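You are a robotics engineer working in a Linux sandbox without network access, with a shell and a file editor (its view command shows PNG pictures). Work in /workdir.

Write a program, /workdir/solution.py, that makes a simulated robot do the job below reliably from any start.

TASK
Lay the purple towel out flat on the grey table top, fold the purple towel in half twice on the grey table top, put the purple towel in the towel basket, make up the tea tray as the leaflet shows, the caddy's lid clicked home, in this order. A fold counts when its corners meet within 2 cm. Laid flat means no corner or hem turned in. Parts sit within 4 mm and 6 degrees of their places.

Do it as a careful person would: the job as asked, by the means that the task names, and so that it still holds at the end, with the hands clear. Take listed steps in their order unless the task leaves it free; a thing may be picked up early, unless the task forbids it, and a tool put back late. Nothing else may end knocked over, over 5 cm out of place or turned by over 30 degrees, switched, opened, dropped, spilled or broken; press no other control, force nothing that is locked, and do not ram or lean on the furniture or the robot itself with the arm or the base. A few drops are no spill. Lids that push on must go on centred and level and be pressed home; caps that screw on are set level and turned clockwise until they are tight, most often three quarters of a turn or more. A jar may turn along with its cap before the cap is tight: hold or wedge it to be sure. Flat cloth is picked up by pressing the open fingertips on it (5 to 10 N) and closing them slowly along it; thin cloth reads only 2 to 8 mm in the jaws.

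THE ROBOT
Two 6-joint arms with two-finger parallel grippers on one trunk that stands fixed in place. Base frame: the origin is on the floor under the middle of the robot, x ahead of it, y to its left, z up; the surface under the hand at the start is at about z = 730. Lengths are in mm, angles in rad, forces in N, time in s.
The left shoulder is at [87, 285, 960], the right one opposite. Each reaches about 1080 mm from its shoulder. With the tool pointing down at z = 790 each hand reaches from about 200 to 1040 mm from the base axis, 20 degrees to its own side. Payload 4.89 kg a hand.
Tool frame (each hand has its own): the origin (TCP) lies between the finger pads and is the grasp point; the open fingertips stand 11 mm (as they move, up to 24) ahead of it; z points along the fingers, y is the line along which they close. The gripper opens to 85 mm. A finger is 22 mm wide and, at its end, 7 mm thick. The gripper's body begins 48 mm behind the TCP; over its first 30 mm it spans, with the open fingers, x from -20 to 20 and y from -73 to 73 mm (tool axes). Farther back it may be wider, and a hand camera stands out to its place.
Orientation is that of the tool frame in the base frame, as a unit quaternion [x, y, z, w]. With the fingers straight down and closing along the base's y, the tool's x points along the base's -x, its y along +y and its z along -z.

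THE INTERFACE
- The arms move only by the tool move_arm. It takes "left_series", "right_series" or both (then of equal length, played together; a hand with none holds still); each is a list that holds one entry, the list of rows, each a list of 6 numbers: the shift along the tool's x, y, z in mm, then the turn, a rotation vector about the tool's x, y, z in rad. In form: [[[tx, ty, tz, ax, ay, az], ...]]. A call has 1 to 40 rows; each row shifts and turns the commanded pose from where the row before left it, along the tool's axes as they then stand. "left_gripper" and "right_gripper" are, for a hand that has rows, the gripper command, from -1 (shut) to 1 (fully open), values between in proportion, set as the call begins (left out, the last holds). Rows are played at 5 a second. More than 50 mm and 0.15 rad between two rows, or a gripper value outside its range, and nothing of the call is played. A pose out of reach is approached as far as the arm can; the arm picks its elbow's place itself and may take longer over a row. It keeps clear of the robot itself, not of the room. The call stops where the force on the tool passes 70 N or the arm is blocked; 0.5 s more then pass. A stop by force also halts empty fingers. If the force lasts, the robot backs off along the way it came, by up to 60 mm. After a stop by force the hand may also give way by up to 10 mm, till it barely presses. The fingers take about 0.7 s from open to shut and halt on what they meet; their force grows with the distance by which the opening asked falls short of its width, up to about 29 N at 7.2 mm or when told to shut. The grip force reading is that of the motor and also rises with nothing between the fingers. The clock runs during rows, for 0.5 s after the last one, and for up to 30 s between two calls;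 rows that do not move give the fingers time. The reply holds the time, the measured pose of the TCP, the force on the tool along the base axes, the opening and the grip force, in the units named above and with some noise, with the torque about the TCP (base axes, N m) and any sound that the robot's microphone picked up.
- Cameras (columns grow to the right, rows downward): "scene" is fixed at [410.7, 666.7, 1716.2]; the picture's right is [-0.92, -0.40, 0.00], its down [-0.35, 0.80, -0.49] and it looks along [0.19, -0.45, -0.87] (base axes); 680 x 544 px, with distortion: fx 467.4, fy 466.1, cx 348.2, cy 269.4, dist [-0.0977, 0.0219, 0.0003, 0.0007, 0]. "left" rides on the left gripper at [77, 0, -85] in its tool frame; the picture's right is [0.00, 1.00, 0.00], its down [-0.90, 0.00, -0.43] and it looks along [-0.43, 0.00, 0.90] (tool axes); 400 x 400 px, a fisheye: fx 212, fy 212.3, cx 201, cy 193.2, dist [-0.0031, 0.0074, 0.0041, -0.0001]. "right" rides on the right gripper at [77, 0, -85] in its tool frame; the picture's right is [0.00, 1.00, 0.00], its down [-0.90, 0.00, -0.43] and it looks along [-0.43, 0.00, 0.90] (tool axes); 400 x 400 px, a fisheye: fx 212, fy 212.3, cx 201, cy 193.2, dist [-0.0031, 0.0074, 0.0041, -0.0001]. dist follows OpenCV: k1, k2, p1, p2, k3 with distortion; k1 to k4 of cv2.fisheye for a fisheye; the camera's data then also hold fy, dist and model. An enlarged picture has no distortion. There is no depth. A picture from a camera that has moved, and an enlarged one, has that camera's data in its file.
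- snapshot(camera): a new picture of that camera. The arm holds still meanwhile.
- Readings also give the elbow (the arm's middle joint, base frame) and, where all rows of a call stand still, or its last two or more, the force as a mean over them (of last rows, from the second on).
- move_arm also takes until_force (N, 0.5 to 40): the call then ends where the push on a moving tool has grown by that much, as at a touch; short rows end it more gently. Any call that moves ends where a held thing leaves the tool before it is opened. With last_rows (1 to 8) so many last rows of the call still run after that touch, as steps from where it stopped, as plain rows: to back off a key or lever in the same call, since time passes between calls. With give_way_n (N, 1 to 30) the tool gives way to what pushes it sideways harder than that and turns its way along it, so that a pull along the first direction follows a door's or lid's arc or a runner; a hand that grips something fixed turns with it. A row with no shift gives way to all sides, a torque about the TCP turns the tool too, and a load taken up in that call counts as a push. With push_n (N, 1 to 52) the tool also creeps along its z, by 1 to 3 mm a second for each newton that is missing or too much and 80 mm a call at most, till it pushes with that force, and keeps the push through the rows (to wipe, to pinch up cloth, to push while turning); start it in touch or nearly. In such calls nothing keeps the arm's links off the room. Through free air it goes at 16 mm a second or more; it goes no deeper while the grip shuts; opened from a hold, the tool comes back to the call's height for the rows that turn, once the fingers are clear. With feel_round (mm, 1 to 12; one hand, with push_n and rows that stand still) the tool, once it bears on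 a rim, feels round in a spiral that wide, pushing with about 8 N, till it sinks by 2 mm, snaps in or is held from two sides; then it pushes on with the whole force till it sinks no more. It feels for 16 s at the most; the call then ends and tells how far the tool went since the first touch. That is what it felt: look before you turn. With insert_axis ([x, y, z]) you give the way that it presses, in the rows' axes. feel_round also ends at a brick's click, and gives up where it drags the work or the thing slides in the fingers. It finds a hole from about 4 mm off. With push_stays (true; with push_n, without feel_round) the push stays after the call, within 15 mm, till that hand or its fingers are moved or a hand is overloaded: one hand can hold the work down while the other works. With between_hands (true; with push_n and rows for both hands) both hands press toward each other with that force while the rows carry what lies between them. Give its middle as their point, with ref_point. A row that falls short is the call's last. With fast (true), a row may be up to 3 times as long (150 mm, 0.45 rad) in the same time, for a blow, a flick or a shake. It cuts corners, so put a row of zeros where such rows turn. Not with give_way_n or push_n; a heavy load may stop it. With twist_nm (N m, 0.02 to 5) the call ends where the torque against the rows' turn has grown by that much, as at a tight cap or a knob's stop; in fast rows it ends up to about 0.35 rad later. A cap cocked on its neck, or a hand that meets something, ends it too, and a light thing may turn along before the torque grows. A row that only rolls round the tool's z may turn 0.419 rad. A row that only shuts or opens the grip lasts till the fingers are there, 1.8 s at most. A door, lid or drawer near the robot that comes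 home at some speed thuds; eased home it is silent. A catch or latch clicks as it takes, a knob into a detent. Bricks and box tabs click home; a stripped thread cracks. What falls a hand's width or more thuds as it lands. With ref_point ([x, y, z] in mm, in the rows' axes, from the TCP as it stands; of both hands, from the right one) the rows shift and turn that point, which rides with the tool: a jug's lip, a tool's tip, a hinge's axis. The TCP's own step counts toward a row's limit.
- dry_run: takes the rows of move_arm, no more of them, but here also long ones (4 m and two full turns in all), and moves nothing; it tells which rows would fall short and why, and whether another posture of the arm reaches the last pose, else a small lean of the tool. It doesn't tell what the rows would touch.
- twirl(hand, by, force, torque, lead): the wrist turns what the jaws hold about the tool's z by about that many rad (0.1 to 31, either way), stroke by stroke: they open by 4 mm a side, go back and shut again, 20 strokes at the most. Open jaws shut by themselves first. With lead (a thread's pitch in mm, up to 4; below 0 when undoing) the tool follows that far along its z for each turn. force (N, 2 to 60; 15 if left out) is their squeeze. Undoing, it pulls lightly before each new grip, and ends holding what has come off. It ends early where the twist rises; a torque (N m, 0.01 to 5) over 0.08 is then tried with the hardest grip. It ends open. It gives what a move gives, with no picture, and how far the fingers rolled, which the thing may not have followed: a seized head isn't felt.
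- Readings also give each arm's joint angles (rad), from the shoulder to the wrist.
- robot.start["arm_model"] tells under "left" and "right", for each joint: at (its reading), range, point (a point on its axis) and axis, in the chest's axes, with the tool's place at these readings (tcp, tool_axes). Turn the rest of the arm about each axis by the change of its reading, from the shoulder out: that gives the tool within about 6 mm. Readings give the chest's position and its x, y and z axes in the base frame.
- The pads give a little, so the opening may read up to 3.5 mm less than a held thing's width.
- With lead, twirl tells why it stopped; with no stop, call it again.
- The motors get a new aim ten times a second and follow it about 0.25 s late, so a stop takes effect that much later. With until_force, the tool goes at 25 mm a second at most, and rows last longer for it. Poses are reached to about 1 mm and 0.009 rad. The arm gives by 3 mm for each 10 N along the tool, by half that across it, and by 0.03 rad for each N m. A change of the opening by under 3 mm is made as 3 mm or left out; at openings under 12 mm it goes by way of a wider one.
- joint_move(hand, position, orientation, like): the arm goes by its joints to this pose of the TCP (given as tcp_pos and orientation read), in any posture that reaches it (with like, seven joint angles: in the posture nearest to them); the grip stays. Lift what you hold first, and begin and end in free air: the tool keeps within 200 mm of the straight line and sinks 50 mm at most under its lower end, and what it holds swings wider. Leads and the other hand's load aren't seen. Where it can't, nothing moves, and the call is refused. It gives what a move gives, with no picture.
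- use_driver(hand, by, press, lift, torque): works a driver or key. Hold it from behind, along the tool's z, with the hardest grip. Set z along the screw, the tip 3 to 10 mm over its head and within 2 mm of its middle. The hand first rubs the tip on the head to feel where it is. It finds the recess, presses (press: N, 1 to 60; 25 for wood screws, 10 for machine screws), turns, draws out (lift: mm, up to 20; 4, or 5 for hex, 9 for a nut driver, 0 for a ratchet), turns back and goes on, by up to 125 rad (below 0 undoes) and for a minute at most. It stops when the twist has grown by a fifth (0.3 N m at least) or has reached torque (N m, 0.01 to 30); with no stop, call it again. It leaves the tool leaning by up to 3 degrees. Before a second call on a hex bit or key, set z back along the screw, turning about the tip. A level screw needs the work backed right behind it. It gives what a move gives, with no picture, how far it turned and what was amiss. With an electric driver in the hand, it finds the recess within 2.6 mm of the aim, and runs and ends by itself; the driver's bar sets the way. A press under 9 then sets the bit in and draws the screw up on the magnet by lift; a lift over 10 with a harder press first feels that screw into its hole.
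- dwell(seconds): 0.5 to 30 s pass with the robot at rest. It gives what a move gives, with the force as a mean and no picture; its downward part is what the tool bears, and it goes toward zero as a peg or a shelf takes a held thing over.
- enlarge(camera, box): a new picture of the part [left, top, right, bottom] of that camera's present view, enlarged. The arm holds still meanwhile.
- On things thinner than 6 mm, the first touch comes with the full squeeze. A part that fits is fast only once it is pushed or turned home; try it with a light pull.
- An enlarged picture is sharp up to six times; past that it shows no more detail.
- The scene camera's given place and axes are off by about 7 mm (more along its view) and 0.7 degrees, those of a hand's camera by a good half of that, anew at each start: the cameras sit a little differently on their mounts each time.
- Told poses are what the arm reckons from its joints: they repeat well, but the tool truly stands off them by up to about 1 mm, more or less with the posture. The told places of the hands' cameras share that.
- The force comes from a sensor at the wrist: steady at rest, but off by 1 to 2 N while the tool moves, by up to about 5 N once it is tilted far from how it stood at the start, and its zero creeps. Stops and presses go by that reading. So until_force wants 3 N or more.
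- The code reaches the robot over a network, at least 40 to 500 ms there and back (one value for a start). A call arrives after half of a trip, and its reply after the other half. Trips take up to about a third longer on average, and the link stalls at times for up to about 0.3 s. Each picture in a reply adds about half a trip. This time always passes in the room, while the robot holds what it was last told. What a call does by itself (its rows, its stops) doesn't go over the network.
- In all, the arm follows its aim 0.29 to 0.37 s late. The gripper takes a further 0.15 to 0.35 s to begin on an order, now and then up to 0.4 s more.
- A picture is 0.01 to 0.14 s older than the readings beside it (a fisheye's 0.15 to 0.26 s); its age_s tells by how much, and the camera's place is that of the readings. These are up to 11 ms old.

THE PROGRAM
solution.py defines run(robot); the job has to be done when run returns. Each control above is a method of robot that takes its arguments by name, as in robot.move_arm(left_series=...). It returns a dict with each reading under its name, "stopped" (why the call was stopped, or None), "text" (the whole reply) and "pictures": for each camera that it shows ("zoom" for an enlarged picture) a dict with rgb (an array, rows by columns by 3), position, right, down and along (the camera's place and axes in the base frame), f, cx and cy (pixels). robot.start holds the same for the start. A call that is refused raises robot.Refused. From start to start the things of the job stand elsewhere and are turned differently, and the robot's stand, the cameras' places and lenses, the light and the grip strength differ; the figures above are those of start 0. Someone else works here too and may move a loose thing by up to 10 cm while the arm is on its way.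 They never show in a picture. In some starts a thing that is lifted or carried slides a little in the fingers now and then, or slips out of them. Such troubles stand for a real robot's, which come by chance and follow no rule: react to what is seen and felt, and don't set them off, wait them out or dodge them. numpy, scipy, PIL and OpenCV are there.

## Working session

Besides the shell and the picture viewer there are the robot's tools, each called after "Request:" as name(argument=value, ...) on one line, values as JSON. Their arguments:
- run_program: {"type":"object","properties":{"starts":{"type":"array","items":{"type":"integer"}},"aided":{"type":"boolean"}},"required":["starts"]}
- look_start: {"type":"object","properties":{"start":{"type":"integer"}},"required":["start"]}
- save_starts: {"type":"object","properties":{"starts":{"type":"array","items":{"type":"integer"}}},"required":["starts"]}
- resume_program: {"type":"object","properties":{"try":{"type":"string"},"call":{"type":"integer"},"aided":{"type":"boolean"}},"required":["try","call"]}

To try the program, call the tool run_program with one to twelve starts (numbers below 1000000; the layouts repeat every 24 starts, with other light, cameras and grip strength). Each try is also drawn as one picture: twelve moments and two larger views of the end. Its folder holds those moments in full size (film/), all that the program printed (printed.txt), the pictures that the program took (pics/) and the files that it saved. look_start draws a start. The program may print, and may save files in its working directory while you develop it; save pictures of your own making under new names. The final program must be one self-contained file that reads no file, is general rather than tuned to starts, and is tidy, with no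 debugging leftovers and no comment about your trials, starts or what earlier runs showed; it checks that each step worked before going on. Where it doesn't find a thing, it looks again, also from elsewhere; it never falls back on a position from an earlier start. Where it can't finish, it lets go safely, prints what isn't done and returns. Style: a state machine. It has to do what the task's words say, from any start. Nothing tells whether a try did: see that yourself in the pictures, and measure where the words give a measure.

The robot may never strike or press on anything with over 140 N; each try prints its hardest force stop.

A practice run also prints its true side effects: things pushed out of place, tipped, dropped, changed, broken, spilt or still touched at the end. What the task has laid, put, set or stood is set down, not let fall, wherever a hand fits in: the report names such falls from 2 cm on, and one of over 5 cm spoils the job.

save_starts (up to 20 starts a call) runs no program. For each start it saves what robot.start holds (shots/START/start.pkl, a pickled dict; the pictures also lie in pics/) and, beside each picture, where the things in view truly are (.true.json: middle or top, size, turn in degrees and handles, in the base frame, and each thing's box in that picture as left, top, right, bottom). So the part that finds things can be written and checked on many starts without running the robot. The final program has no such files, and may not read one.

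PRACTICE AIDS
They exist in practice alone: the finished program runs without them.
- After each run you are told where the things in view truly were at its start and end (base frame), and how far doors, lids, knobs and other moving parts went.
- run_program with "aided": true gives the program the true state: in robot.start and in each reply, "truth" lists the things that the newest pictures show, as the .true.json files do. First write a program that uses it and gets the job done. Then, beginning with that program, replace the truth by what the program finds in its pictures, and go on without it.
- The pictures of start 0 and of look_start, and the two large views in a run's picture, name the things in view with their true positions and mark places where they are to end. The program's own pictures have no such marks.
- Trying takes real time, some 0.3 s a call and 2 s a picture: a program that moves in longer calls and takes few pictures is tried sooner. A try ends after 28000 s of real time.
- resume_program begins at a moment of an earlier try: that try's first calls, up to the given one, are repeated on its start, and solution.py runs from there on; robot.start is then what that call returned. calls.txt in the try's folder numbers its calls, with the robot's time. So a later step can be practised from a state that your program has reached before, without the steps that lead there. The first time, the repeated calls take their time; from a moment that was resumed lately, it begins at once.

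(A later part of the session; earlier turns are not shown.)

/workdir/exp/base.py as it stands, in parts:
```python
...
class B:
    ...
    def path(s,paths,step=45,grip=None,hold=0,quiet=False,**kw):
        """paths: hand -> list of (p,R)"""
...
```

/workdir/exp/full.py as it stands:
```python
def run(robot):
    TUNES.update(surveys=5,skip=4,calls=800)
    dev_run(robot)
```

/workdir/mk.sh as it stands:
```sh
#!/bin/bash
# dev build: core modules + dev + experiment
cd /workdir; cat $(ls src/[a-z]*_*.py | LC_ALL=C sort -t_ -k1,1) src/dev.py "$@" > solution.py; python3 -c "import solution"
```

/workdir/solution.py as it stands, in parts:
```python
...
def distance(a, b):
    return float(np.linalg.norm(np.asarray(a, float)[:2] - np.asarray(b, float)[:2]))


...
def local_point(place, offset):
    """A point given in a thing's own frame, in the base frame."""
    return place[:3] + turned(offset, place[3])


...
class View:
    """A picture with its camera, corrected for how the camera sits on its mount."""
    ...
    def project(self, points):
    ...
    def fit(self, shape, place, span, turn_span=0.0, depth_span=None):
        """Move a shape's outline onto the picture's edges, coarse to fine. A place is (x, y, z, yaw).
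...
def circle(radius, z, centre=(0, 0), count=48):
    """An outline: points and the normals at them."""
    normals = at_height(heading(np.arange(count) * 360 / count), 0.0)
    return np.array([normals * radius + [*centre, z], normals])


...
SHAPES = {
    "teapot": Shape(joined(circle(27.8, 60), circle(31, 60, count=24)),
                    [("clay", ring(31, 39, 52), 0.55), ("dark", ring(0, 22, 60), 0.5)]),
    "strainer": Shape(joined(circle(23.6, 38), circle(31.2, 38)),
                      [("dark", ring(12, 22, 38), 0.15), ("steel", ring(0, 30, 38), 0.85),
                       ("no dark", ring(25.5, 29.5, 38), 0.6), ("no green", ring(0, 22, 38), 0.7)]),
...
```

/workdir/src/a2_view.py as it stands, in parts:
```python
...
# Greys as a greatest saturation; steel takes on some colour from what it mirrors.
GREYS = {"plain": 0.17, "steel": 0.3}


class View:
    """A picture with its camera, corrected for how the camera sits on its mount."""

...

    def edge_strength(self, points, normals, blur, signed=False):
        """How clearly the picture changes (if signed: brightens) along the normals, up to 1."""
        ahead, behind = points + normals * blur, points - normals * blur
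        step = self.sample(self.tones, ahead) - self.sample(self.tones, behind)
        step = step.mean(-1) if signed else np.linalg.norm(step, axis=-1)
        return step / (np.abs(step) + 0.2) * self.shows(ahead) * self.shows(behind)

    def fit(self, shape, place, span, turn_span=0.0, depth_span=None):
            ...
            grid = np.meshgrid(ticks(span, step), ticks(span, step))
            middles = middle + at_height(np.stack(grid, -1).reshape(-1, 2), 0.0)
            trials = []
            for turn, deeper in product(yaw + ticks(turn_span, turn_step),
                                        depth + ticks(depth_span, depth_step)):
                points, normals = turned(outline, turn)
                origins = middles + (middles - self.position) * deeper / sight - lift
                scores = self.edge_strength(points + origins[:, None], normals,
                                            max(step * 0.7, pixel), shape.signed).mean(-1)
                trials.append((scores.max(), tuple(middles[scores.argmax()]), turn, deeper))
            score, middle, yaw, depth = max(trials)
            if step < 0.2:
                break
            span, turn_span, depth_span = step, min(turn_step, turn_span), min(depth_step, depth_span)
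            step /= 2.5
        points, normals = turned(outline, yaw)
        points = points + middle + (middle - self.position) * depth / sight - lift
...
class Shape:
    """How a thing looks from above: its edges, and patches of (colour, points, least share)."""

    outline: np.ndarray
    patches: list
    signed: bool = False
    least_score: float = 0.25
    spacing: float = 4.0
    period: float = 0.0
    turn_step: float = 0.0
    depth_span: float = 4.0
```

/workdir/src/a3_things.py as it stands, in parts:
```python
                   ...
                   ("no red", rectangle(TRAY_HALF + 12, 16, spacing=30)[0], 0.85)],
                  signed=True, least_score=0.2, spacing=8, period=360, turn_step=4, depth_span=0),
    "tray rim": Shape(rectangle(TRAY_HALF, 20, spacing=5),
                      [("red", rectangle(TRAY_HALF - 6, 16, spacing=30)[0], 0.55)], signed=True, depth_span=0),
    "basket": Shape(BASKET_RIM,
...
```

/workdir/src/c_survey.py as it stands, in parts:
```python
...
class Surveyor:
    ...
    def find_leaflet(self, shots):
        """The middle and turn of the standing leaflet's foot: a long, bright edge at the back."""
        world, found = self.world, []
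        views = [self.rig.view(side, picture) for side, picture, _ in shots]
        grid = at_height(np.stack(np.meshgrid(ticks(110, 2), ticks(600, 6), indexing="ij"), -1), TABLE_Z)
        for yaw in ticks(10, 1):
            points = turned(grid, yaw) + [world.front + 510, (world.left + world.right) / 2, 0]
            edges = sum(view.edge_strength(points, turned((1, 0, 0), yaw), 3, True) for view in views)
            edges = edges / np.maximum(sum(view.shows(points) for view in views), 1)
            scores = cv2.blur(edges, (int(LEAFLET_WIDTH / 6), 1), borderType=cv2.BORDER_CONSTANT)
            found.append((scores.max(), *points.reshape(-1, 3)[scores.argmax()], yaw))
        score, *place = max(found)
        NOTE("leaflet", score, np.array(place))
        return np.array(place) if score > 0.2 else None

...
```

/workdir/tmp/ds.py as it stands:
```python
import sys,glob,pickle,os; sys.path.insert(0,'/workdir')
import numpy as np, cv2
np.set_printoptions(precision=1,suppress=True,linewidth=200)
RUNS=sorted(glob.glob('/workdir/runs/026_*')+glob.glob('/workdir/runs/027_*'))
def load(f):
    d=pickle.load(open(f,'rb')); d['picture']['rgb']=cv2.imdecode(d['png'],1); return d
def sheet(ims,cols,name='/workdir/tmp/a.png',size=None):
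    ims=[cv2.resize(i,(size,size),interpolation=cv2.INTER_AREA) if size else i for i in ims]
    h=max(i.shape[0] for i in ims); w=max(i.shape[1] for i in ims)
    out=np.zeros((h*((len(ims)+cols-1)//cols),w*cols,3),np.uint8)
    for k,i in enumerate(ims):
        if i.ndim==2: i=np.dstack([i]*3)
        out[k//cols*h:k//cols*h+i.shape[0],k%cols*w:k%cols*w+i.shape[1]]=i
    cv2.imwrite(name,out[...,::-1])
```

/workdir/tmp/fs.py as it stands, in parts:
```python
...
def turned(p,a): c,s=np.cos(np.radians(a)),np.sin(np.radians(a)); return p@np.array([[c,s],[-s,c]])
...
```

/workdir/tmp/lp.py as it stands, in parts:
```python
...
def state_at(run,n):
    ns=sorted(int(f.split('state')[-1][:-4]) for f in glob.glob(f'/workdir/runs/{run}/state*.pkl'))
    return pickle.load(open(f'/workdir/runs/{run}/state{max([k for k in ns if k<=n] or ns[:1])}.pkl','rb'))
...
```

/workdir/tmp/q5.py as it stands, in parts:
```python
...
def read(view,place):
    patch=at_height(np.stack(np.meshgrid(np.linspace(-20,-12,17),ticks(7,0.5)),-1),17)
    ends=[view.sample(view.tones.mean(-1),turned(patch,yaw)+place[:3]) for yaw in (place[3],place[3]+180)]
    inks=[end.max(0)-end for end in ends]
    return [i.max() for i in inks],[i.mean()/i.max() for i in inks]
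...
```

View /workdir/tmp/a.png

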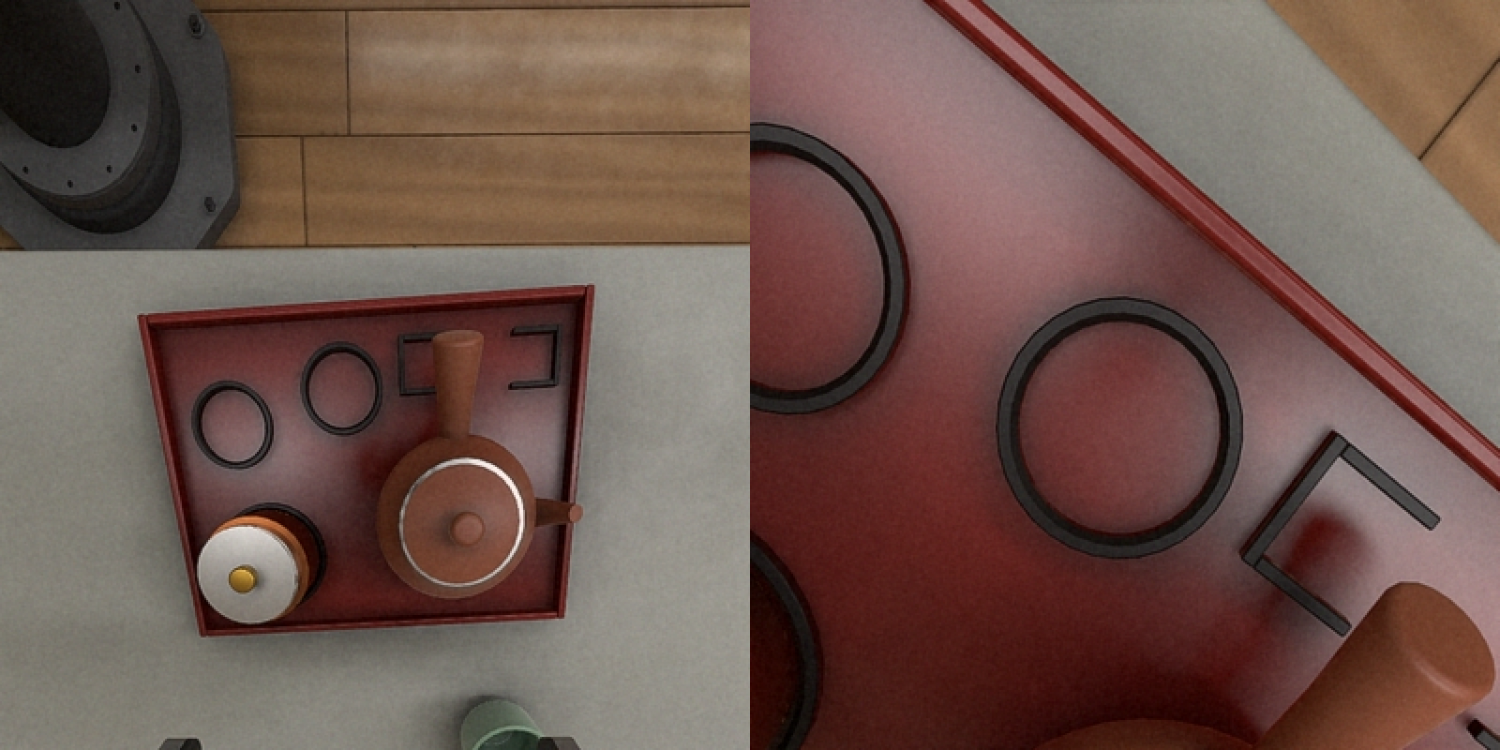

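```bash
cd /workdir/tmp && cat > tr.py <<'E'
from ds import *
from solution import *
import json
def pic(f):
    d=json.load(open(f)); d={k:np.array(v) if isinstance(v,list) else v for k,v in d.items()}; d['rgb']=cv2.imread(f[:-5]+'.png')[...,::-1].copy(); return d
def traypics(run):
    out=[]
    for f in sorted(glob.glob(f'/workdir/runs/{run}/pics/*_zoom.json')):
        d=json.load(open(f))
        if abs(d['position'][2]-1040)<1.5 and d['f']<700: out.append(f)
    return out
if __name__=='__main__':
    run='060_start120'
    st=pickle.load(open(f'/workdir/runs/{run}/state398.pkl','rb')); print(st[0]['tray'],st[1])
    fs=traypics(run); ims=[]
    for f in fs:
        v=View(pic(f),st[1]['left'],st[2]['left'])
        if distance(v.position,st[0]['tray'])>60: continue
        p,sc,_=v.fit(SHAPES['tray rim'],st[0]['tray'],12,3); print(f[-14:],p,sc)
        im=v.rgb.copy(); 
        for x,y in v.project(local_point(p,SHAPES['tray rim'].outline[0])): cv2.circle(im,(int(x),int(y)),1,(0,255,255),-1)
        ims.append(im)
    print(ims[0].shape)
    sheet(ims[6:8]+ims[8:10],2,size=750)
E
python3 tr.py
```

```text
[546.  454.6 730.  -87. ] {'left': array([ 1.9,  0.3, -0.9,  0.1, -0.1,  0.2]), 'right': array([ 0.7, -2.8, -0.9,  0. , -0. , -0.1])}
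/142_zoom.json [547.9 459.9 730.  -87.5] 0.66283184
/151_zoom.json [550.4 454.1 730.  -87.4] 0.36450142
/269_zoom.json [545.6 458.1 730.  -87.1] 0.66187716
/270_zoom.json [545.9 454.4 730.  -87.1] 0.49685174
/288_zoom.json [545.8 458.4 730.  -87.1] 0.6622348
/289_zoom.json [541.7 454.4 730.  -87.1] 0.25894436
/307_zoom.json [545.6 458.  730.  -87.1] 0.6605552
/308_zoom.json [541.8 454.4 730.  -87. ] 0.2711518
/349_zoom.json [545.9 458.  730.  -87.1] 0.6625332
/350_zoom.json [545.9 462.6 730.  -87.1] 0.223252
/386_zoom.json [546.1 458.  730.  -87.1] 0.62204915
/387_zoom.json [546.  458.  730.  -86.8] 0.14520377
/405_zoom.json [546.  457.9 730.  -87. ] 0.58889365
/406_zoom.json [549.7 463.1 730.  -87.1] 0.17106451
/423_zoom.json [546.2 454.2 730.  -87. ] 0.5981753
/424_zoom.json [546.  458.1 730.  -87. ] 0.15893131
/443_zoom.json [546.  454.5 730.  -87. ] 0.6025123
/444_zoom.json [549.9 454.6 730.  -87.1] 0.21308595
/499_zoom.json [536.8 460.4 730.  -85.8] 0.08856486
/546_zoom.json [538.3 461.3 730.  -87.4] 0.071996145
/569_zoom.json [536.5 460.9 730.  -85.8] 0.08587369
/593_zoom.json [537.2 460.6 730.  -85.5] 0.08158604
(400, 400, 3)
```

View /workdir/tmp/a.png

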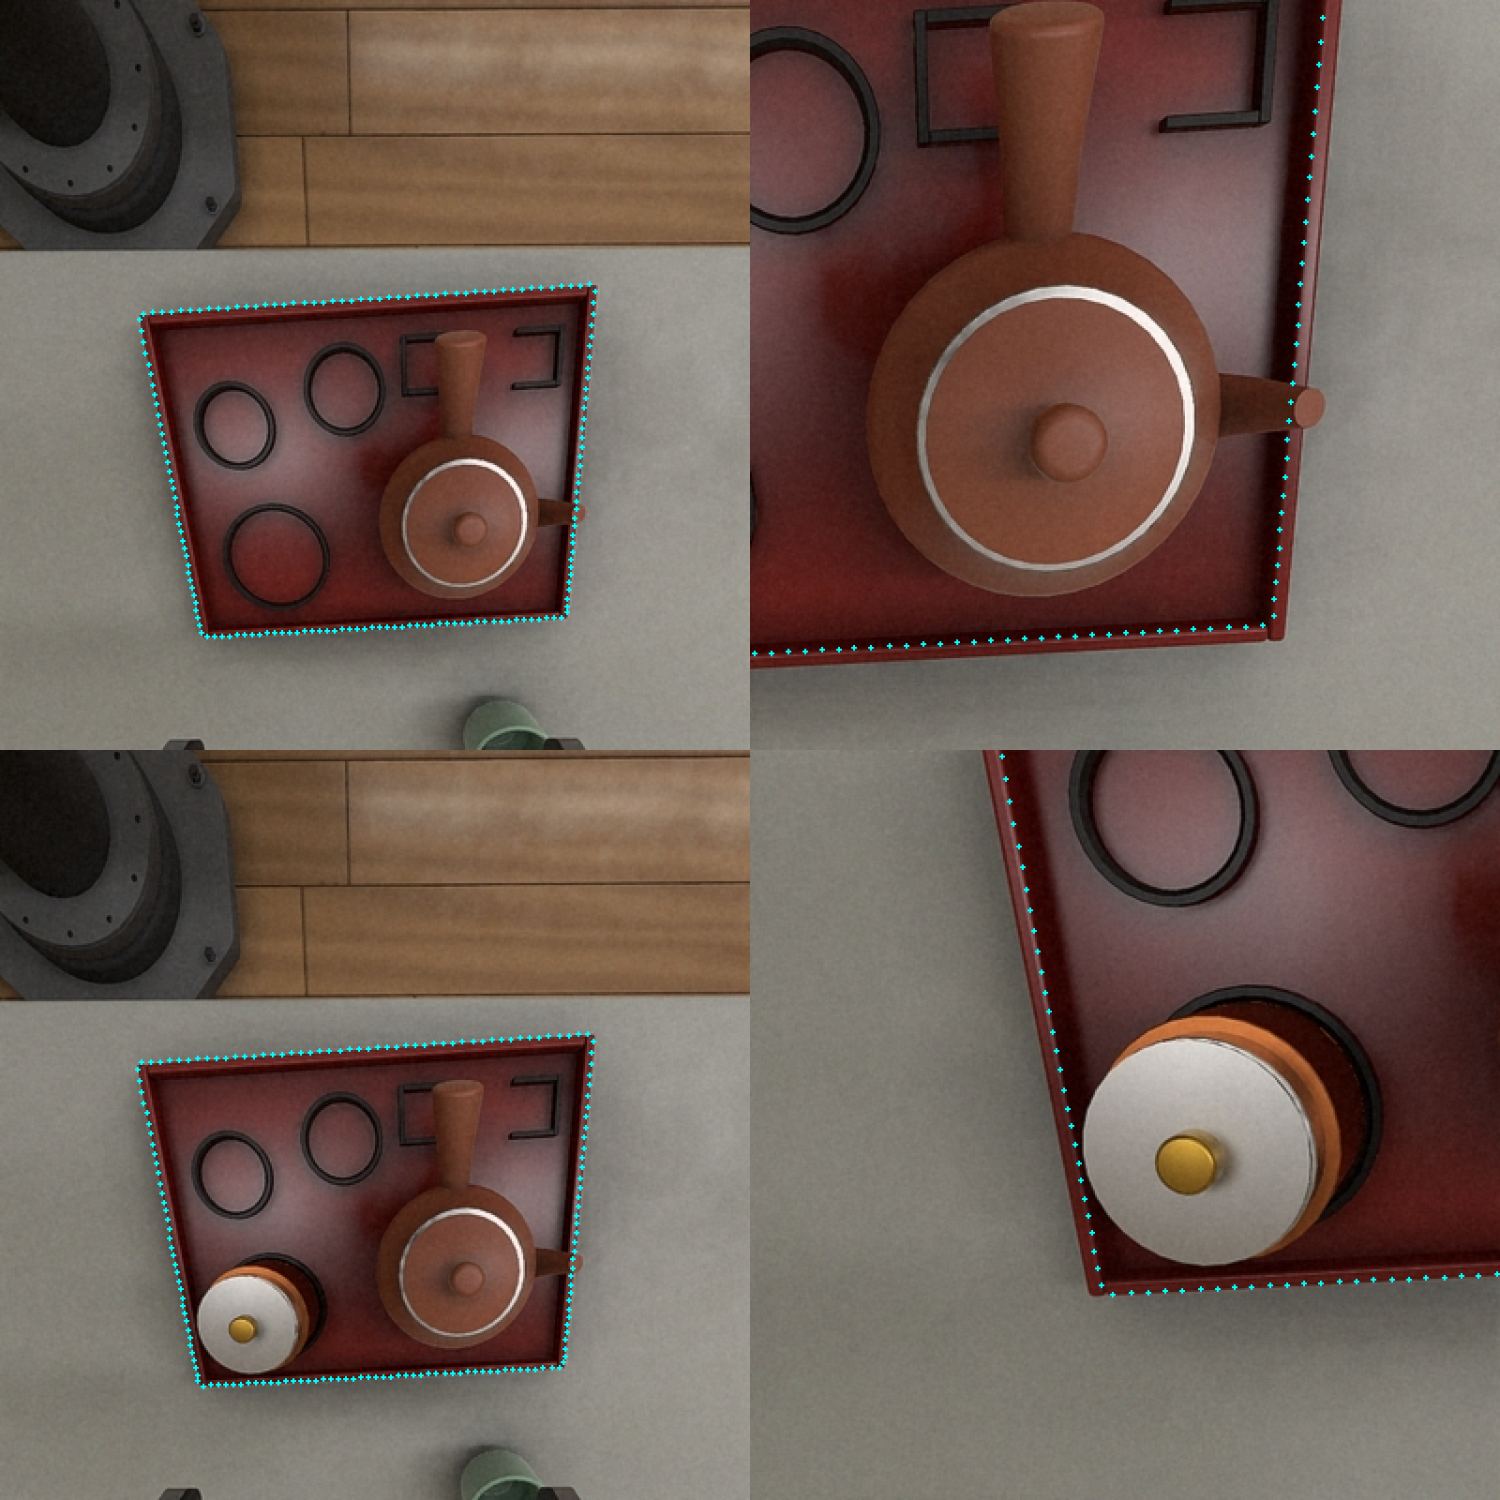

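```bash
cd /workdir && cp -r src bak/src_1905 && python3 - <<'E'
import re
p='src/a2_view.py'; s=open(p).read()
s=s.replace('''    def edge_strength(self, points, normals, blur, signed=False):
        """How clearly the picture changes (if signed: brightens) along the normals, up to 1."""''','''    def edge_strength(self, points, normals, blur, change=None):
        """How clearly the picture changes along the normals (in any way, or in the given one), up to 1."""''')
s=s.replace("step = step.mean(-1) if signed else np.linalg.norm(step, axis=-1)","step = np.linalg.norm(step, axis=-1) if change is None else step @ change")
s=s.replace("shape.signed","shape.change").replace("    signed: bool = False\n","    change: tuple = None\n")
s=s.replace('''GREYS = {"plain": 0.17, "steel": 0.3}
''','''GREYS = {"plain": 0.17, "steel": 0.3}
# Changes across an edge, as weights of red, green and blue.
BRIGHTER = (1 / 3, 1 / 3, 1 / 3)
LESS_RED = (-0.6, 0.4, 0.4)
''')
open(p,'w').write(s)
p='src/a3_things.py'; s=open(p).read()
s=s.replace('''0.55)], signed=True, depth_span=0),''','''0.55)], change=LESS_RED, depth_span=0),''').replace("signed=True","change=BRIGHTER")
open(p,'w').write(s)
p='src/c_survey.py'; s=open(p).read()
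s=s.replace("turned((1, 0, 0), yaw), 3, True)","turned((1, 0, 0), yaw), 3, BRIGHTER)")
open(p,'w').write(s)
E
grep -n "signed" src/*; ./mk.sh exp/full.py; cd tmp; cat > tr2.py <<'E'
from tr import *
import dataclasses,re
for run in sorted(os.path.basename(r) for r in glob.glob('/workdir/runs/060_*')):
    sts=sorted(glob.glob(f'/workdir/runs/{run}/state*.pkl'),key=lambda f:int(f.split('state')[-1][:-4]))
    st=pickle.load(open(sts[-1] if '120' not in run else f'/workdir/runs/{run}/state398.pkl','rb')); T=st[0]['tray']
    res={}
    for f in traypics(run):
        v=View(pic(f),st[1]['left'],st[2]['left'])
        if distance(v.position,T)>90 or v.focal[0]>420: continue
        for name,ch in (('B',BRIGHTER),('R1',(-0.6,0.4,0.4)),('R2',(-1,0.5,0.5)),('R3',(-.3,.3,.3))):
            p,sc,_=v.fit(dataclasses.replace(SHAPES['tray rim'],change=ch),T+[3,-3,0,1],12,3)
            if sc>0.2: res.setdefault(name,[]).append([*(p-T)[[0,1,3]],sc])
    print(run,len(res.get('B',[])),*[f"{k} m{np.median(r,0).round(2).tolist()} dev{np.abs(r-np.median(r,0)).max(0)[:2].max():.1f}" for k,r in ((k,np.array(r)) for k,r in res.items())])
E
python3 tr2.py
```

```text
060_start120 11 B m[0.06, 3.45, -0.14, 0.62] dev4.3 R1 m[-0.08, 3.37, -0.14, 0.61] dev9.8 R2 m[-0.15, 3.45, -0.14, 0.64] dev4.2 R3 m[-0.08, 3.37, -0.14, 0.56] dev4.4
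060_start121 11 B m[0.24, 0.29, -0.06, 0.58] dev5.9 R1 m[0.24, 0.44, -0.08, 0.55] dev1.0 R2 m[0.24, 0.51, -0.08, 0.58] dev1.1 R3 m[0.24, 0.29, -0.11, 0.5] dev0.9
060_start122 8 B m[0.24, 0.12, 0.03, 0.61] dev4.3 R1 m[0.31, 0.15, 0.06, 0.57] dev4.4 R2 m[0.24, 0.15, 0.06, 0.6] dev0.5 R3 m[0.31, 0.15, 0.06, 0.53] dev4.4
060_start123 8 B m[-0.01, -0.24, 0.0, 0.64] dev4.5 R1 m[0.14, -0.24, 0.0, 0.61] dev4.7 R2 m[0.14, -0.24, 0.0, 0.64] dev4.7 R3 m[0.06, -0.24, 0.0, 0.56] dev4.6
060_start124 16 B m[0.06, -0.24, 0.0, 0.64] dev3.8 R1 m[0.06, -0.24, 0.0, 0.62] dev4.0 R2 m[0.06, -0.24, 0.0, 0.65] dev1.7 R3 m[0.06, -0.24, 0.0, 0.57] dev4.0
060_start125 10 B m[-0.01, -0.06, 0.0, 0.61] dev1.9 R1 m[0.06, 0.08, 0.0, 0.58] dev2.0 R2 m[0.06, 0.08, 0.0, 0.62] dev2.2 R3 m[0.06, 0.01, 0.0, 0.54] dev2.0
060_start127 6 B m[-0.12, -0.31, 0.02, 0.6] dev4.6 R1 m[-0.01, -0.22, 0.04, 0.57] dev4.9 R2 m[-0.01, -0.15, 0.06, 0.6] dev0.8 R3 m[-0.01, -0.17, 0.04, 0.52] dev5.0
060_start128 22 B m[-0.12, -0.06, 0.0, 0.65] dev3.6 R1 m[-0.12, 0.08, 0.0, 0.63] dev3.8 R2 m[-0.08, 0.08, 0.0, 0.66] dev0.7 R3 m[-0.12, -0.06, 0.0, 0.58] dev3.7
060_start136 7 B m[0.24, -0.06, -0.06, 0.6] dev4.0 R1 m[0.24, 0.08, -0.04, 0.57] dev4.5 R2 m[0.35, 0.08, -0.01, 0.61] dev1.4 R3 m[0.24, 0.08, -0.04, 0.52] dev4.5
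060_start141 13 B m[0.06, -0.06, -0.06, 0.56] dev5.4 R1 m[0.24, 0.01, -0.06, 0.54] dev5.6 R2 m[0.24, -0.06, -0.06, 0.57] dev0.8 R3 m[0.24, 0.01, -0.03, 0.49] dev5.4
060_start142 15 B m[-0.08, -0.46, 0.06, 0.54] dev6.4 R1 m[0.06, -0.39, 0.0, 0.51] dev6.2 R2 m[0.06, -0.39, 0.0, 0.55] dev6.2 R3 m[0.06, -0.39, 0.06, 0.46] dev6.2
060_start143 0
```

```bash
cd /workdir && sed -i 's/^LESS_RED = .*/LESS_RED = (-1, 0.5, 0.5)/' src/a2_view.py && ./mk.sh exp/full.py && cd tmp && cat > tr2.py <<'E'
from tr import *
for run in ['060_start120','060_start123','060_start142','060_start125']:
    sts=sorted(glob.glob(f'/workdir/runs/{run}/state*.pkl'),key=lambda f:int(f.split('state')[-1][:-4]))
    st=pickle.load(open(sts[-1] if '120' not in run else f'/workdir/runs/{run}/state398.pkl','rb')); T=st[0]['tray']
    print(run)
    for f in traypics(run):
        v=View(pic(f),st[1]['left'],st[2]['left'])
        if distance(v.position,T)>90 or v.focal[0]>420: continue
        p,sc,_=v.fit(SHAPES['tray rim'],T+[3,-3,0,1],12,3)
        print('  ',f[-13:-10],int(v.focal[0]),p-T,round(float(sc),2),end=';')
    print()
E
python3 tr2.py
```

```text
060_start120
   142 247 [ 1.7  5.2  0.  -0.5] 0.68;   151 246 [ 4.   6.8  0.  -0.6] 0.35;   269 246 [-0.4  3.5  0.  -0.1] 0.68;   270 391 [-0.2 -0.3  0.  -0.2] 0.47;   288 246 [-0.3  3.8  0.  -0.1] 0.67;   307 246 [-0.4  3.4  0.  -0.1] 0.67;   349 246 [-0.2  3.4  0.  -0.1] 0.67;   386 246 [ 0.1  3.2  0.  -0.1] 0.64;   405 247 [ 0.1  3.2  0.  -0.1] 0.61;   423 246 [ 0.1  3.4  0.  -0.1] 0.57;   443 246 [-0.2  3.2  0.  -0.1] 0.58;   499 241 [-9.   6.   0.   1.1] 0.06;   546 241 [-9.4  4.7  0.   0.8] 0.07;   569 245 [-9.8  5.5  0.   0.7] 0.07;   593 241 [1.1 3.5 0.  3.8] 0.05;
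060_start123
   270 245 [0.2 1.6 0.  0.1] 0.64;   291 243 [ 0.6 -0.4  0.  -0.1] 0.64;   292 393 [ 1.  -4.8  0.  -0.1] 0.45;   328 246 [ 0.1 -0.2  0.   0. ] 0.63;   329 390 [ 0.4 -4.9  0.  -0. ] 0.43;   347 246 [-0.1 -0.2  0.   0. ] 0.64;   366 246 [-0.1 -0.2  0.   0. ] 0.64;   386 242 [-0.1 -0.1  0.   0. ] 0.64;
060_start142
   267 239 [-0.2  1.1  0.  -0. ] 0.57;   324 246 [-0.1 -0.6  0.   0.1] 0.55;   325 349 [-1.3  5.8  0.   0.3] 0.36;   358 246 [-0.1 -0.5  0.   0.1] 0.56;   377 246 [ 0.1 -0.6  0.   0. ] 0.56;   417 246 [ 0.1 -0.6  0.   0.1] 0.55;   438 246 [ 0.1 -0.7  0.   0. ] 0.55;   457 246 [ 0.1 -0.5  0.   0.1] 0.55;   458 366 [ 2.2 -5.4  0.  -0. ] 0.21;   479 246 [-0.2 -0.4  0.   0. ] 0.55;   480 380 [ 1.  -1.   0.   0.2] 0.18;   497 245 [ 0.2 -0.2  0.   0. ] 0.53;   516 241 [ 0.2 -0.4  0.   0.1] 0.5;   567 246 [0.2 0.2 0.  0. ] 0.49;   585 246 [ 0.2  0.2  0.  -0.1] 0.49;   588 246 [0.1 0.2 0.  0. ] 0.49;   590 383 [ 1.3 -0.6  0.   0.2] 0.17;
060_start125
   159 245 [ 1.6 -2.1  0.  -0.5] 0.63;   272 243 [-0.4  0.1  0.   0. ] 0.63;   314 246 [-0.2  0.3  0.   0.1] 0.62;   348 245 [0.1 0.1 0.  0. ] 0.63;   367 246 [0.1 0.1 0.  0. ] 0.62;   404 246 [-0.3  0.3  0.   0. ] 0.62;   442 246 [ 0.2 -0.2  0.   0.1] 0.61;   461 245 [-0.3  0.3  0.   0. ] 0.58;   482 246 [ 0.1 -0.1  0.   0.1] 0.54;   535 245 [0.1 0.1 0.  0.1] 0.54;
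```

```bash
cd /workdir && for s in 127 136; do echo "=== $s"; cat runs/060_start$s/printed.txt | cut -c1-150; grep -v "^   #" runs/060_start$s/log.txt | grep -E "TROUBLE|park|relay|\* seat |TOWEL|SKIP|zone|missing" | cut -c1-200; done
```

```text
=== 127
Trouble in 'make_room': stopped in row 2 (left hand): the held thing left the tool; the commanded pose is now the measured one.
Trouble in 'spread': stopped in row 15 (left hand): the held thing left the tool; the commanded pose is now the measured one.
Trouble in 'spread': stopped in row 4 (left hand): the held thing left the tool; the commanded pose is now the measured one.
Trouble in 'assemble': the spot for a part is no longer free.
Trouble in 'assemble': the spot for a part is no longer free.
Giving up: too many tries at 'survey'.
Not done: caddy, inner lid, outer lid, cup, cup, sweet.
  * missing []
  * zone [726. -34.] 0.0
  * park cup [802.9 102.2 730.    0. ] left [802.9 102.2 784.9 285.    0.    0. ] [834. 356. 730.  80.]
  * park teapot lid [922.5  -5.7 730.    0. ] left [922.4  -5.6 774.7 345.   15.    0. ] [834. 476. 730.  30.]
  * park cup [ 959.9 -104.   730.     0. ] left [ 953.5 -100.3  787.1  330.    45.     0. ] [714. 496. 730.  50.]
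  * TROUBLE make_room stopped in row 2 (left hand): the held thing left the tool; the commanded pose is now the measured one 
  * missing ['cup']
  * zone [726. -34.] 0.0
  * park sweet [ 845.1 -214.2  730.     0. ] left [ 837.6 -214.2  764.6    0.    35.     0. ] [714. 516. 730.   0.]
TOWEL folds 0 BAD spread 267 [[630, 29, 735], [676, -78, 733], [692, -132, 733], [847, 85, 738]] 0.35 792.0
  * TROUBLE spread stopped in row 15 (left hand): the held thing left the tool; the commanded pose is now the measured one 
  * missing ['cup']
  * zone [726. -34.] 0.0
TOWEL folds 0 BAD spread 431 [[514, 29, 640], [534, -266, 733], [819, -179, 733], [732, 117, 733]] 0.86 744.0
TOWEL folds 0 BAD spread 432 [[515, 22, 632], [523, -265, 734], [821, -178, 734], [719, 120, 733]] 0.87 739.0
  * TROUBLE spread stopped in row 4 (left hand): the held thing left the tool; the commanded pose is now the measured one 
  * missing ['cup']
  * zone [726. -34.] 0.0
  * park inner lid [ 718.9 -273.4  730.     0. ] left [ 718.8 -273.3  764.7  315.    15.     0. ] [594. 496. 730.  70.]
TOWEL folds 0 BAD spread 428 [[511, 15, 639], [547, -272, 735], [838, -167, 734], [726, 117, 733]] 0.89 738.0
TOWEL folds 0 BAD spread 431 [[514, 15, 638], [538, -271, 737], [833, -176, 734], [726, 117, 733]] 0.89 740.0
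SKIP towel
  * seat teapot [ 994.1  338.7  730.  -145. ] left [1005.5  319.   797.1   30.     0.   -28. ] [680.5 341.  738.  -92.5]
  * seat strainer [842.9 234.  730.    0. ] left [842.9 234.  781.4   0.    0.    0. ] [679.5 341.4 762.   30. ]
  * seat teapot lid [832.1 478.4 730.    0. ] left [832.1 478.4 772.6  15.    0.    0. ] [679.7 341.2 793.  350. ]
  * relay caddy [ 690.  -418.5  730.     0. ] right [ 688.8 -418.1  780.6  345.   -15.     0. ] [814. 136. 730. 280.]
  * TROUBLE assemble the spot for a part is no longer free 
  * missing ['cup']
  * relay caddy [ 690.4 -419.4  730.     0. ] right [ 689.2 -419.1  780.6  345.   -15.     0. ] [814. 136. 730. 280.]
  * TROUBLE assemble the spot for a part is no longer free 
=== 136
Trouble in 'make_room': the fingers met something on the way to the inner lid.
Trouble in 'assemble': the teapot is not where it was.
Trouble in 'assemble': the spot for a part is no longer free.
Trouble in 'assemble': the spot for a part is no longer free.
Trouble in 'assemble': the fingers met something on the way to the inner lid.
Giving up: too many tries at 'survey'.
Not done: inner lid, outer lid, cup, cup, sweet.
  * missing []
  * zone [730.  58.] 0.0
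  * park strainer [913.6 262.4 730.    0. ] left [913.6 262.4 781.4   0.    0.    0. ] [838. 358. 730.   0.]
  * park cup [814.7 252.5 730.    0. ] left [814.7 252.5 784.9   0.    0.    0. ] [858. 458. 730.  10.]
  * park cup [907.1 114.8 730.    0. ] left [908.2 114.5 787.1 345.   15.    0. ] [918. 298. 730.  10.]
  * park inner lid [590.2  97.4 730.    0. ] left [590.2  97.4 762.7 345.    0.    0. ] [ 598. -202.  730.  340.]
  * TROUBLE make_room the fingers met something on the way to the inner lid 
  * missing []
  * zone [730.  58.] 0.0
  * park inner lid [590.2  97.4 730.    0. ] left [590.2  97.4 762.7 345.    0.    0. ] [ 598. -202.  730.  340.]
  * park sweet [953.2  15.5 730.  -71.2] left [944.9  40.  764.9 -71.2  25.    0. ] [798.  658.  730.  -71.2]
TOWEL folds 0 BAD spread 273 [[638, 116, 733], [683, 11, 733], [708, -52, 738], [851, 180, 738]] 0.34 788.0
TOWEL folds 0 BAD spread 436 [[562, 225, 733], [548, -93, 733], [855, -90, 733], [873, 198, 733]] 0.97 754.0
TOWEL folds 0 BAD spread 378 [[828, 207, 736], [819, -82, 733], [620, -109, 733], [590, 208, 733]] 0.76 757.0
TOWEL folds 0 BAD spread 386 [[825, 211, 737], [821, -98, 734], [605, -106, 733], [582, 197, 733]] 0.8 751.0
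TOWEL folds 0 BAD spread 393 [[848, 212, 753], [842, -94, 747], [622, -110, 733], [598, 205, 733]] 0.82 755.0
SKIP towel
  * seat teapot [981.7 520.  730.  177.5] left [998.5 535.4 797.1 -47.5   0.   28. ] [ 726.4  497.3  738.  -103.1]
  * TROUBLE assemble the teapot is not where it was 
  * missing []
  * seat teapot [ 921.1  514.2  730.  -173. ] left [921.9 491.4 797.1   2.    0.  -28. ] [ 726.4  497.2  738.  -103.1]
  * seat strainer [838.2 357.  730.    0. ] left [838.2 357.  781.4   0.    0.    0. ] [724.8 498.1 762.   20. ]
  * relay teapot lid [1067.3  276.   730.     0. ] left [1060.8  279.8  774.6  330.    35.     0. ] [818. 278. 730.  30.]
  * seat teapot lid [818. 278. 730.  30.] left [818.  278.  772.6 360.    0.    0. ] [724.5 498.1 793.   50. ]
  * relay caddy [ 658.9 -290.   730.     0. ] right [ 658.9 -290.   778.4    0.     0.     0. ] [598. 278. 730.  40.]
  * TROUBLE assemble the spot for a part is no longer free 
  * missing []
  * relay caddy [ 659.3 -289.4  730.     0. ] right [ 659.3 -289.4  778.4    0.     0.     0. ] [598. 278. 730.  40.]
  * TROUBLE assemble the spot for a part is no longer free 
  * missing []
  * relay caddy [ 659.7 -289.5  730.     0. ] right [ 659.7 -289.5  778.4    0.     0.     0. ] [598. 278. 730.  40.]
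  * seat caddy [598. 278. 730.  40.] left [598.  278.  778.4 355.    0.    0. ] [719.9 385.5 738.   50. ]
  * seat inner lid [ 597.  -201.2  730.     0. ] left [ 597.  -201.2  762.7  315.     0.     0. ] [719.8 385.4 796.   50. ]
  * TROUBLE assemble the fingers met something on the way to the inner lid 
```

```bash
cd /workdir && tail -32 runs/060_start136/calls.txt | cut -c1-160 | head -12; grep -n -B7 "no longer free" runs/060_start136/log.txt | cut -c1-200 | head -10;  grep -n -B7 "no longer free" runs/060_start127/log.txt | cut -c1-200 | head -10; grep -n -B7 "way to the inner lid" runs/060_start136/log.txt | cut -c1-240
```

```text
425 898.7 s move_arm
426 899.9 s move_arm
427 901.0 s move_arm
428 905.9 s move_arm
429 909.4 s move_arm
430 909.6 s enlarge
431 911.2 s move_arm
432 911.4 s enlarge
433 914.4 s move_arm
434 916.7 s move_arm
435 917.9 s move_arm
436 921.7 s move_arm
477-   #334 686.2 r [657.5, -287.6, 779.8, -0.5, -0.2, 0.2] F[-0.3, -0.4, 0.4] w80.4 g0.0 j0 {'until_force': 6}  
478-   #335 688.5 r [657.5, -287.5, 779.9, -0.5, -0.2, 0.2] F[-0.5, -0.4, 0.7] w57.6 g28.2 j0   
479-   #336 689.7 r [656.5, -287.7, 801.2, -0.5, -0.2, 0.2] F[0.3, -0.2, -1.6] w57.6 g28.9 j0   
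480-  * way [20, 20, 23, 33, 33, 33, 54, 65, 73, 73, 73, 73, 73, 73, 73, 73, 73, 73, 73, 73, 73, 73, 73, 62, 49, 60]
481-   #337 693.2 l [370.0, 518.9, 1020.5, -0.0, -0.2, -0.1] F[0.4, -0.8, 0.2] w85.2 g0.1 j-42   
482-   #338 700.0 r [599.7, 277.7, 843.0, 39.5, -0.1, 0.3] F[-0.7, -0.7, -1.3] w57.6 g28.1 j4   
483-   #339 enlarge {'camera': 'right', 'box': [125, 100, 277, 252]}
484:  * TROUBLE assemble the spot for a part is no longer free 
--
529-   #375 781.8 r [657.9, -287.2, 778.2, -0.3, -0.1, -0.0] F[-0.3, -0.4, -0.3] w80.0 g0.1 j0 {'until_force': 6}  
527-   #391 878.4 r [689.2, -418.2, 781.7, -15.0, -14.9, -0.1] F[-0.1, -1.4, 0.0] w79.9 g0.1 j2 {'until_force': 6}  
528-   #392 880.5 r [689.2, -417.9, 781.8, -15.0, -14.9, -0.1] F[0.2, -1.5, -0.3] w57.5 g22.5 j3   
529-   #393 881.6 r [688.9, -417.9, 802.8, -15.0, -14.9, -0.1] F[-1.0, -1.7, -1.7] w57.5 g23.6 j3   
530-  * way [20, 20, 20, 33, 43, 43, 43, 43, 43, 35, 20, 30, 49, 55, 55, 57, 57, 51, 32, 20, 20, 20, 20, 20, 20, 20, 20, 20, 20, 28, 49, 60]
531-   #394 885.1 l [371.0, 520.9, 1019.7, -0.2, 0.0, -0.2] F[0.6, -0.2, 1.0] w85.3 g0.1 j-43   
532-   #395 893.1 r [812.1, 137.3, 841.6, -94.8, -14.9, -0.1] F[0.2, -2.1, -2.8] w57.5 g22.7 j121   
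533-   #396 enlarge {'camera': 'right', 'box': [130, 133, 276, 279]}
534:  * TROUBLE assemble the spot for a part is no longer free 
--
601-   #452 1030.2 r [690.3, -418.6, 780.6, -15.1, -14.7, 0.0] F[-0.5, -1.3, -0.2] w79.9 g0.0 j3 {'until_force': 6}  
112-  * park inner lid [590.2  97.4 730.    0. ] left [590.2  97.4 762.7 345.    0.    0. ] [ 598. -202.  730.  340.]
113-   #97 206.4 l [589.6, 96.8, 875.6, -15.1, -0.0, 0.2] F[-0.2, -0.1, 0.3] w34.4 g0.0 j4   
114-   #98 enlarge {'camera': 'left', 'box': [136, 110, 266, 240]}
115-   #99 208.2 l [588.2, 98.0, 816.2, -15.1, -0.0, 0.2] F[0.2, -0.3, 0.0] w34.4 g0.0 j4   
116-   #100 enlarge {'camera': 'left', 'box': [117, 119, 285, 287]}
117-   #101 211.6 l [588.6, 97.8, 761.5, -15.1, -0.0, 0.2] F[-0.2, 0.1, 1.0] w34.4 g0.0 j4 {'until_force': 6} stopped in row 2 (left hand): the force on the tool changed by as much as was asked; the c 
118-   #102 212.8 l [588.3, 97.9, 811.3, -15.1, -0.0, 0.2] F[-0.2, -0.3, -0.5] w34.4 g0.1 j4   
119:  * TROUBLE make_room the fingers met something on the way to the inner lid 
--
624-  * seat inner lid [ 597.  -201.2  730.     0. ] left [ 597.  -201.2  762.7  315.     0.     0. ] [719.8 385.4 796.   50. ]
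625-   #448 942.0 l [597.7, -201.7, 874.4, -44.8, -0.2, 0.2] F[0.5, -1.1, 0.2] w34.8 g0.0 j-5   
626-   #449 enlarge {'camera': 'left', 'box': [135, 110, 265, 240]}
627-   #450 943.9 l [599.4, -200.3, 814.1, -44.8, -0.3, 0.1] F[0.3, -1.5, 0.2] w34.8 g0.1 j-5   
628-   #451 enlarge {'camera': 'left', 'box': [114, 117, 284, 287]}
629-   #452 947.3 l [598.8, -199.8, 761.8, -44.8, -0.2, 0.2] F[0.3, -0.9, 1.2] w35.2 g0.1 j-5 {'until_force': 6} stopped in row 2 (left hand): the force on the tool changed by as much as was asked; the c 
630-   #453 948.4 l [599.0, -200.0, 811.4, -44.8, -0.3, 0.1] F[0.6, -0.7, -0.1] w35.2 g0.1 j-5   
631:  * TROUBLE assemble the fingers met something on the way to the inner lid 
```

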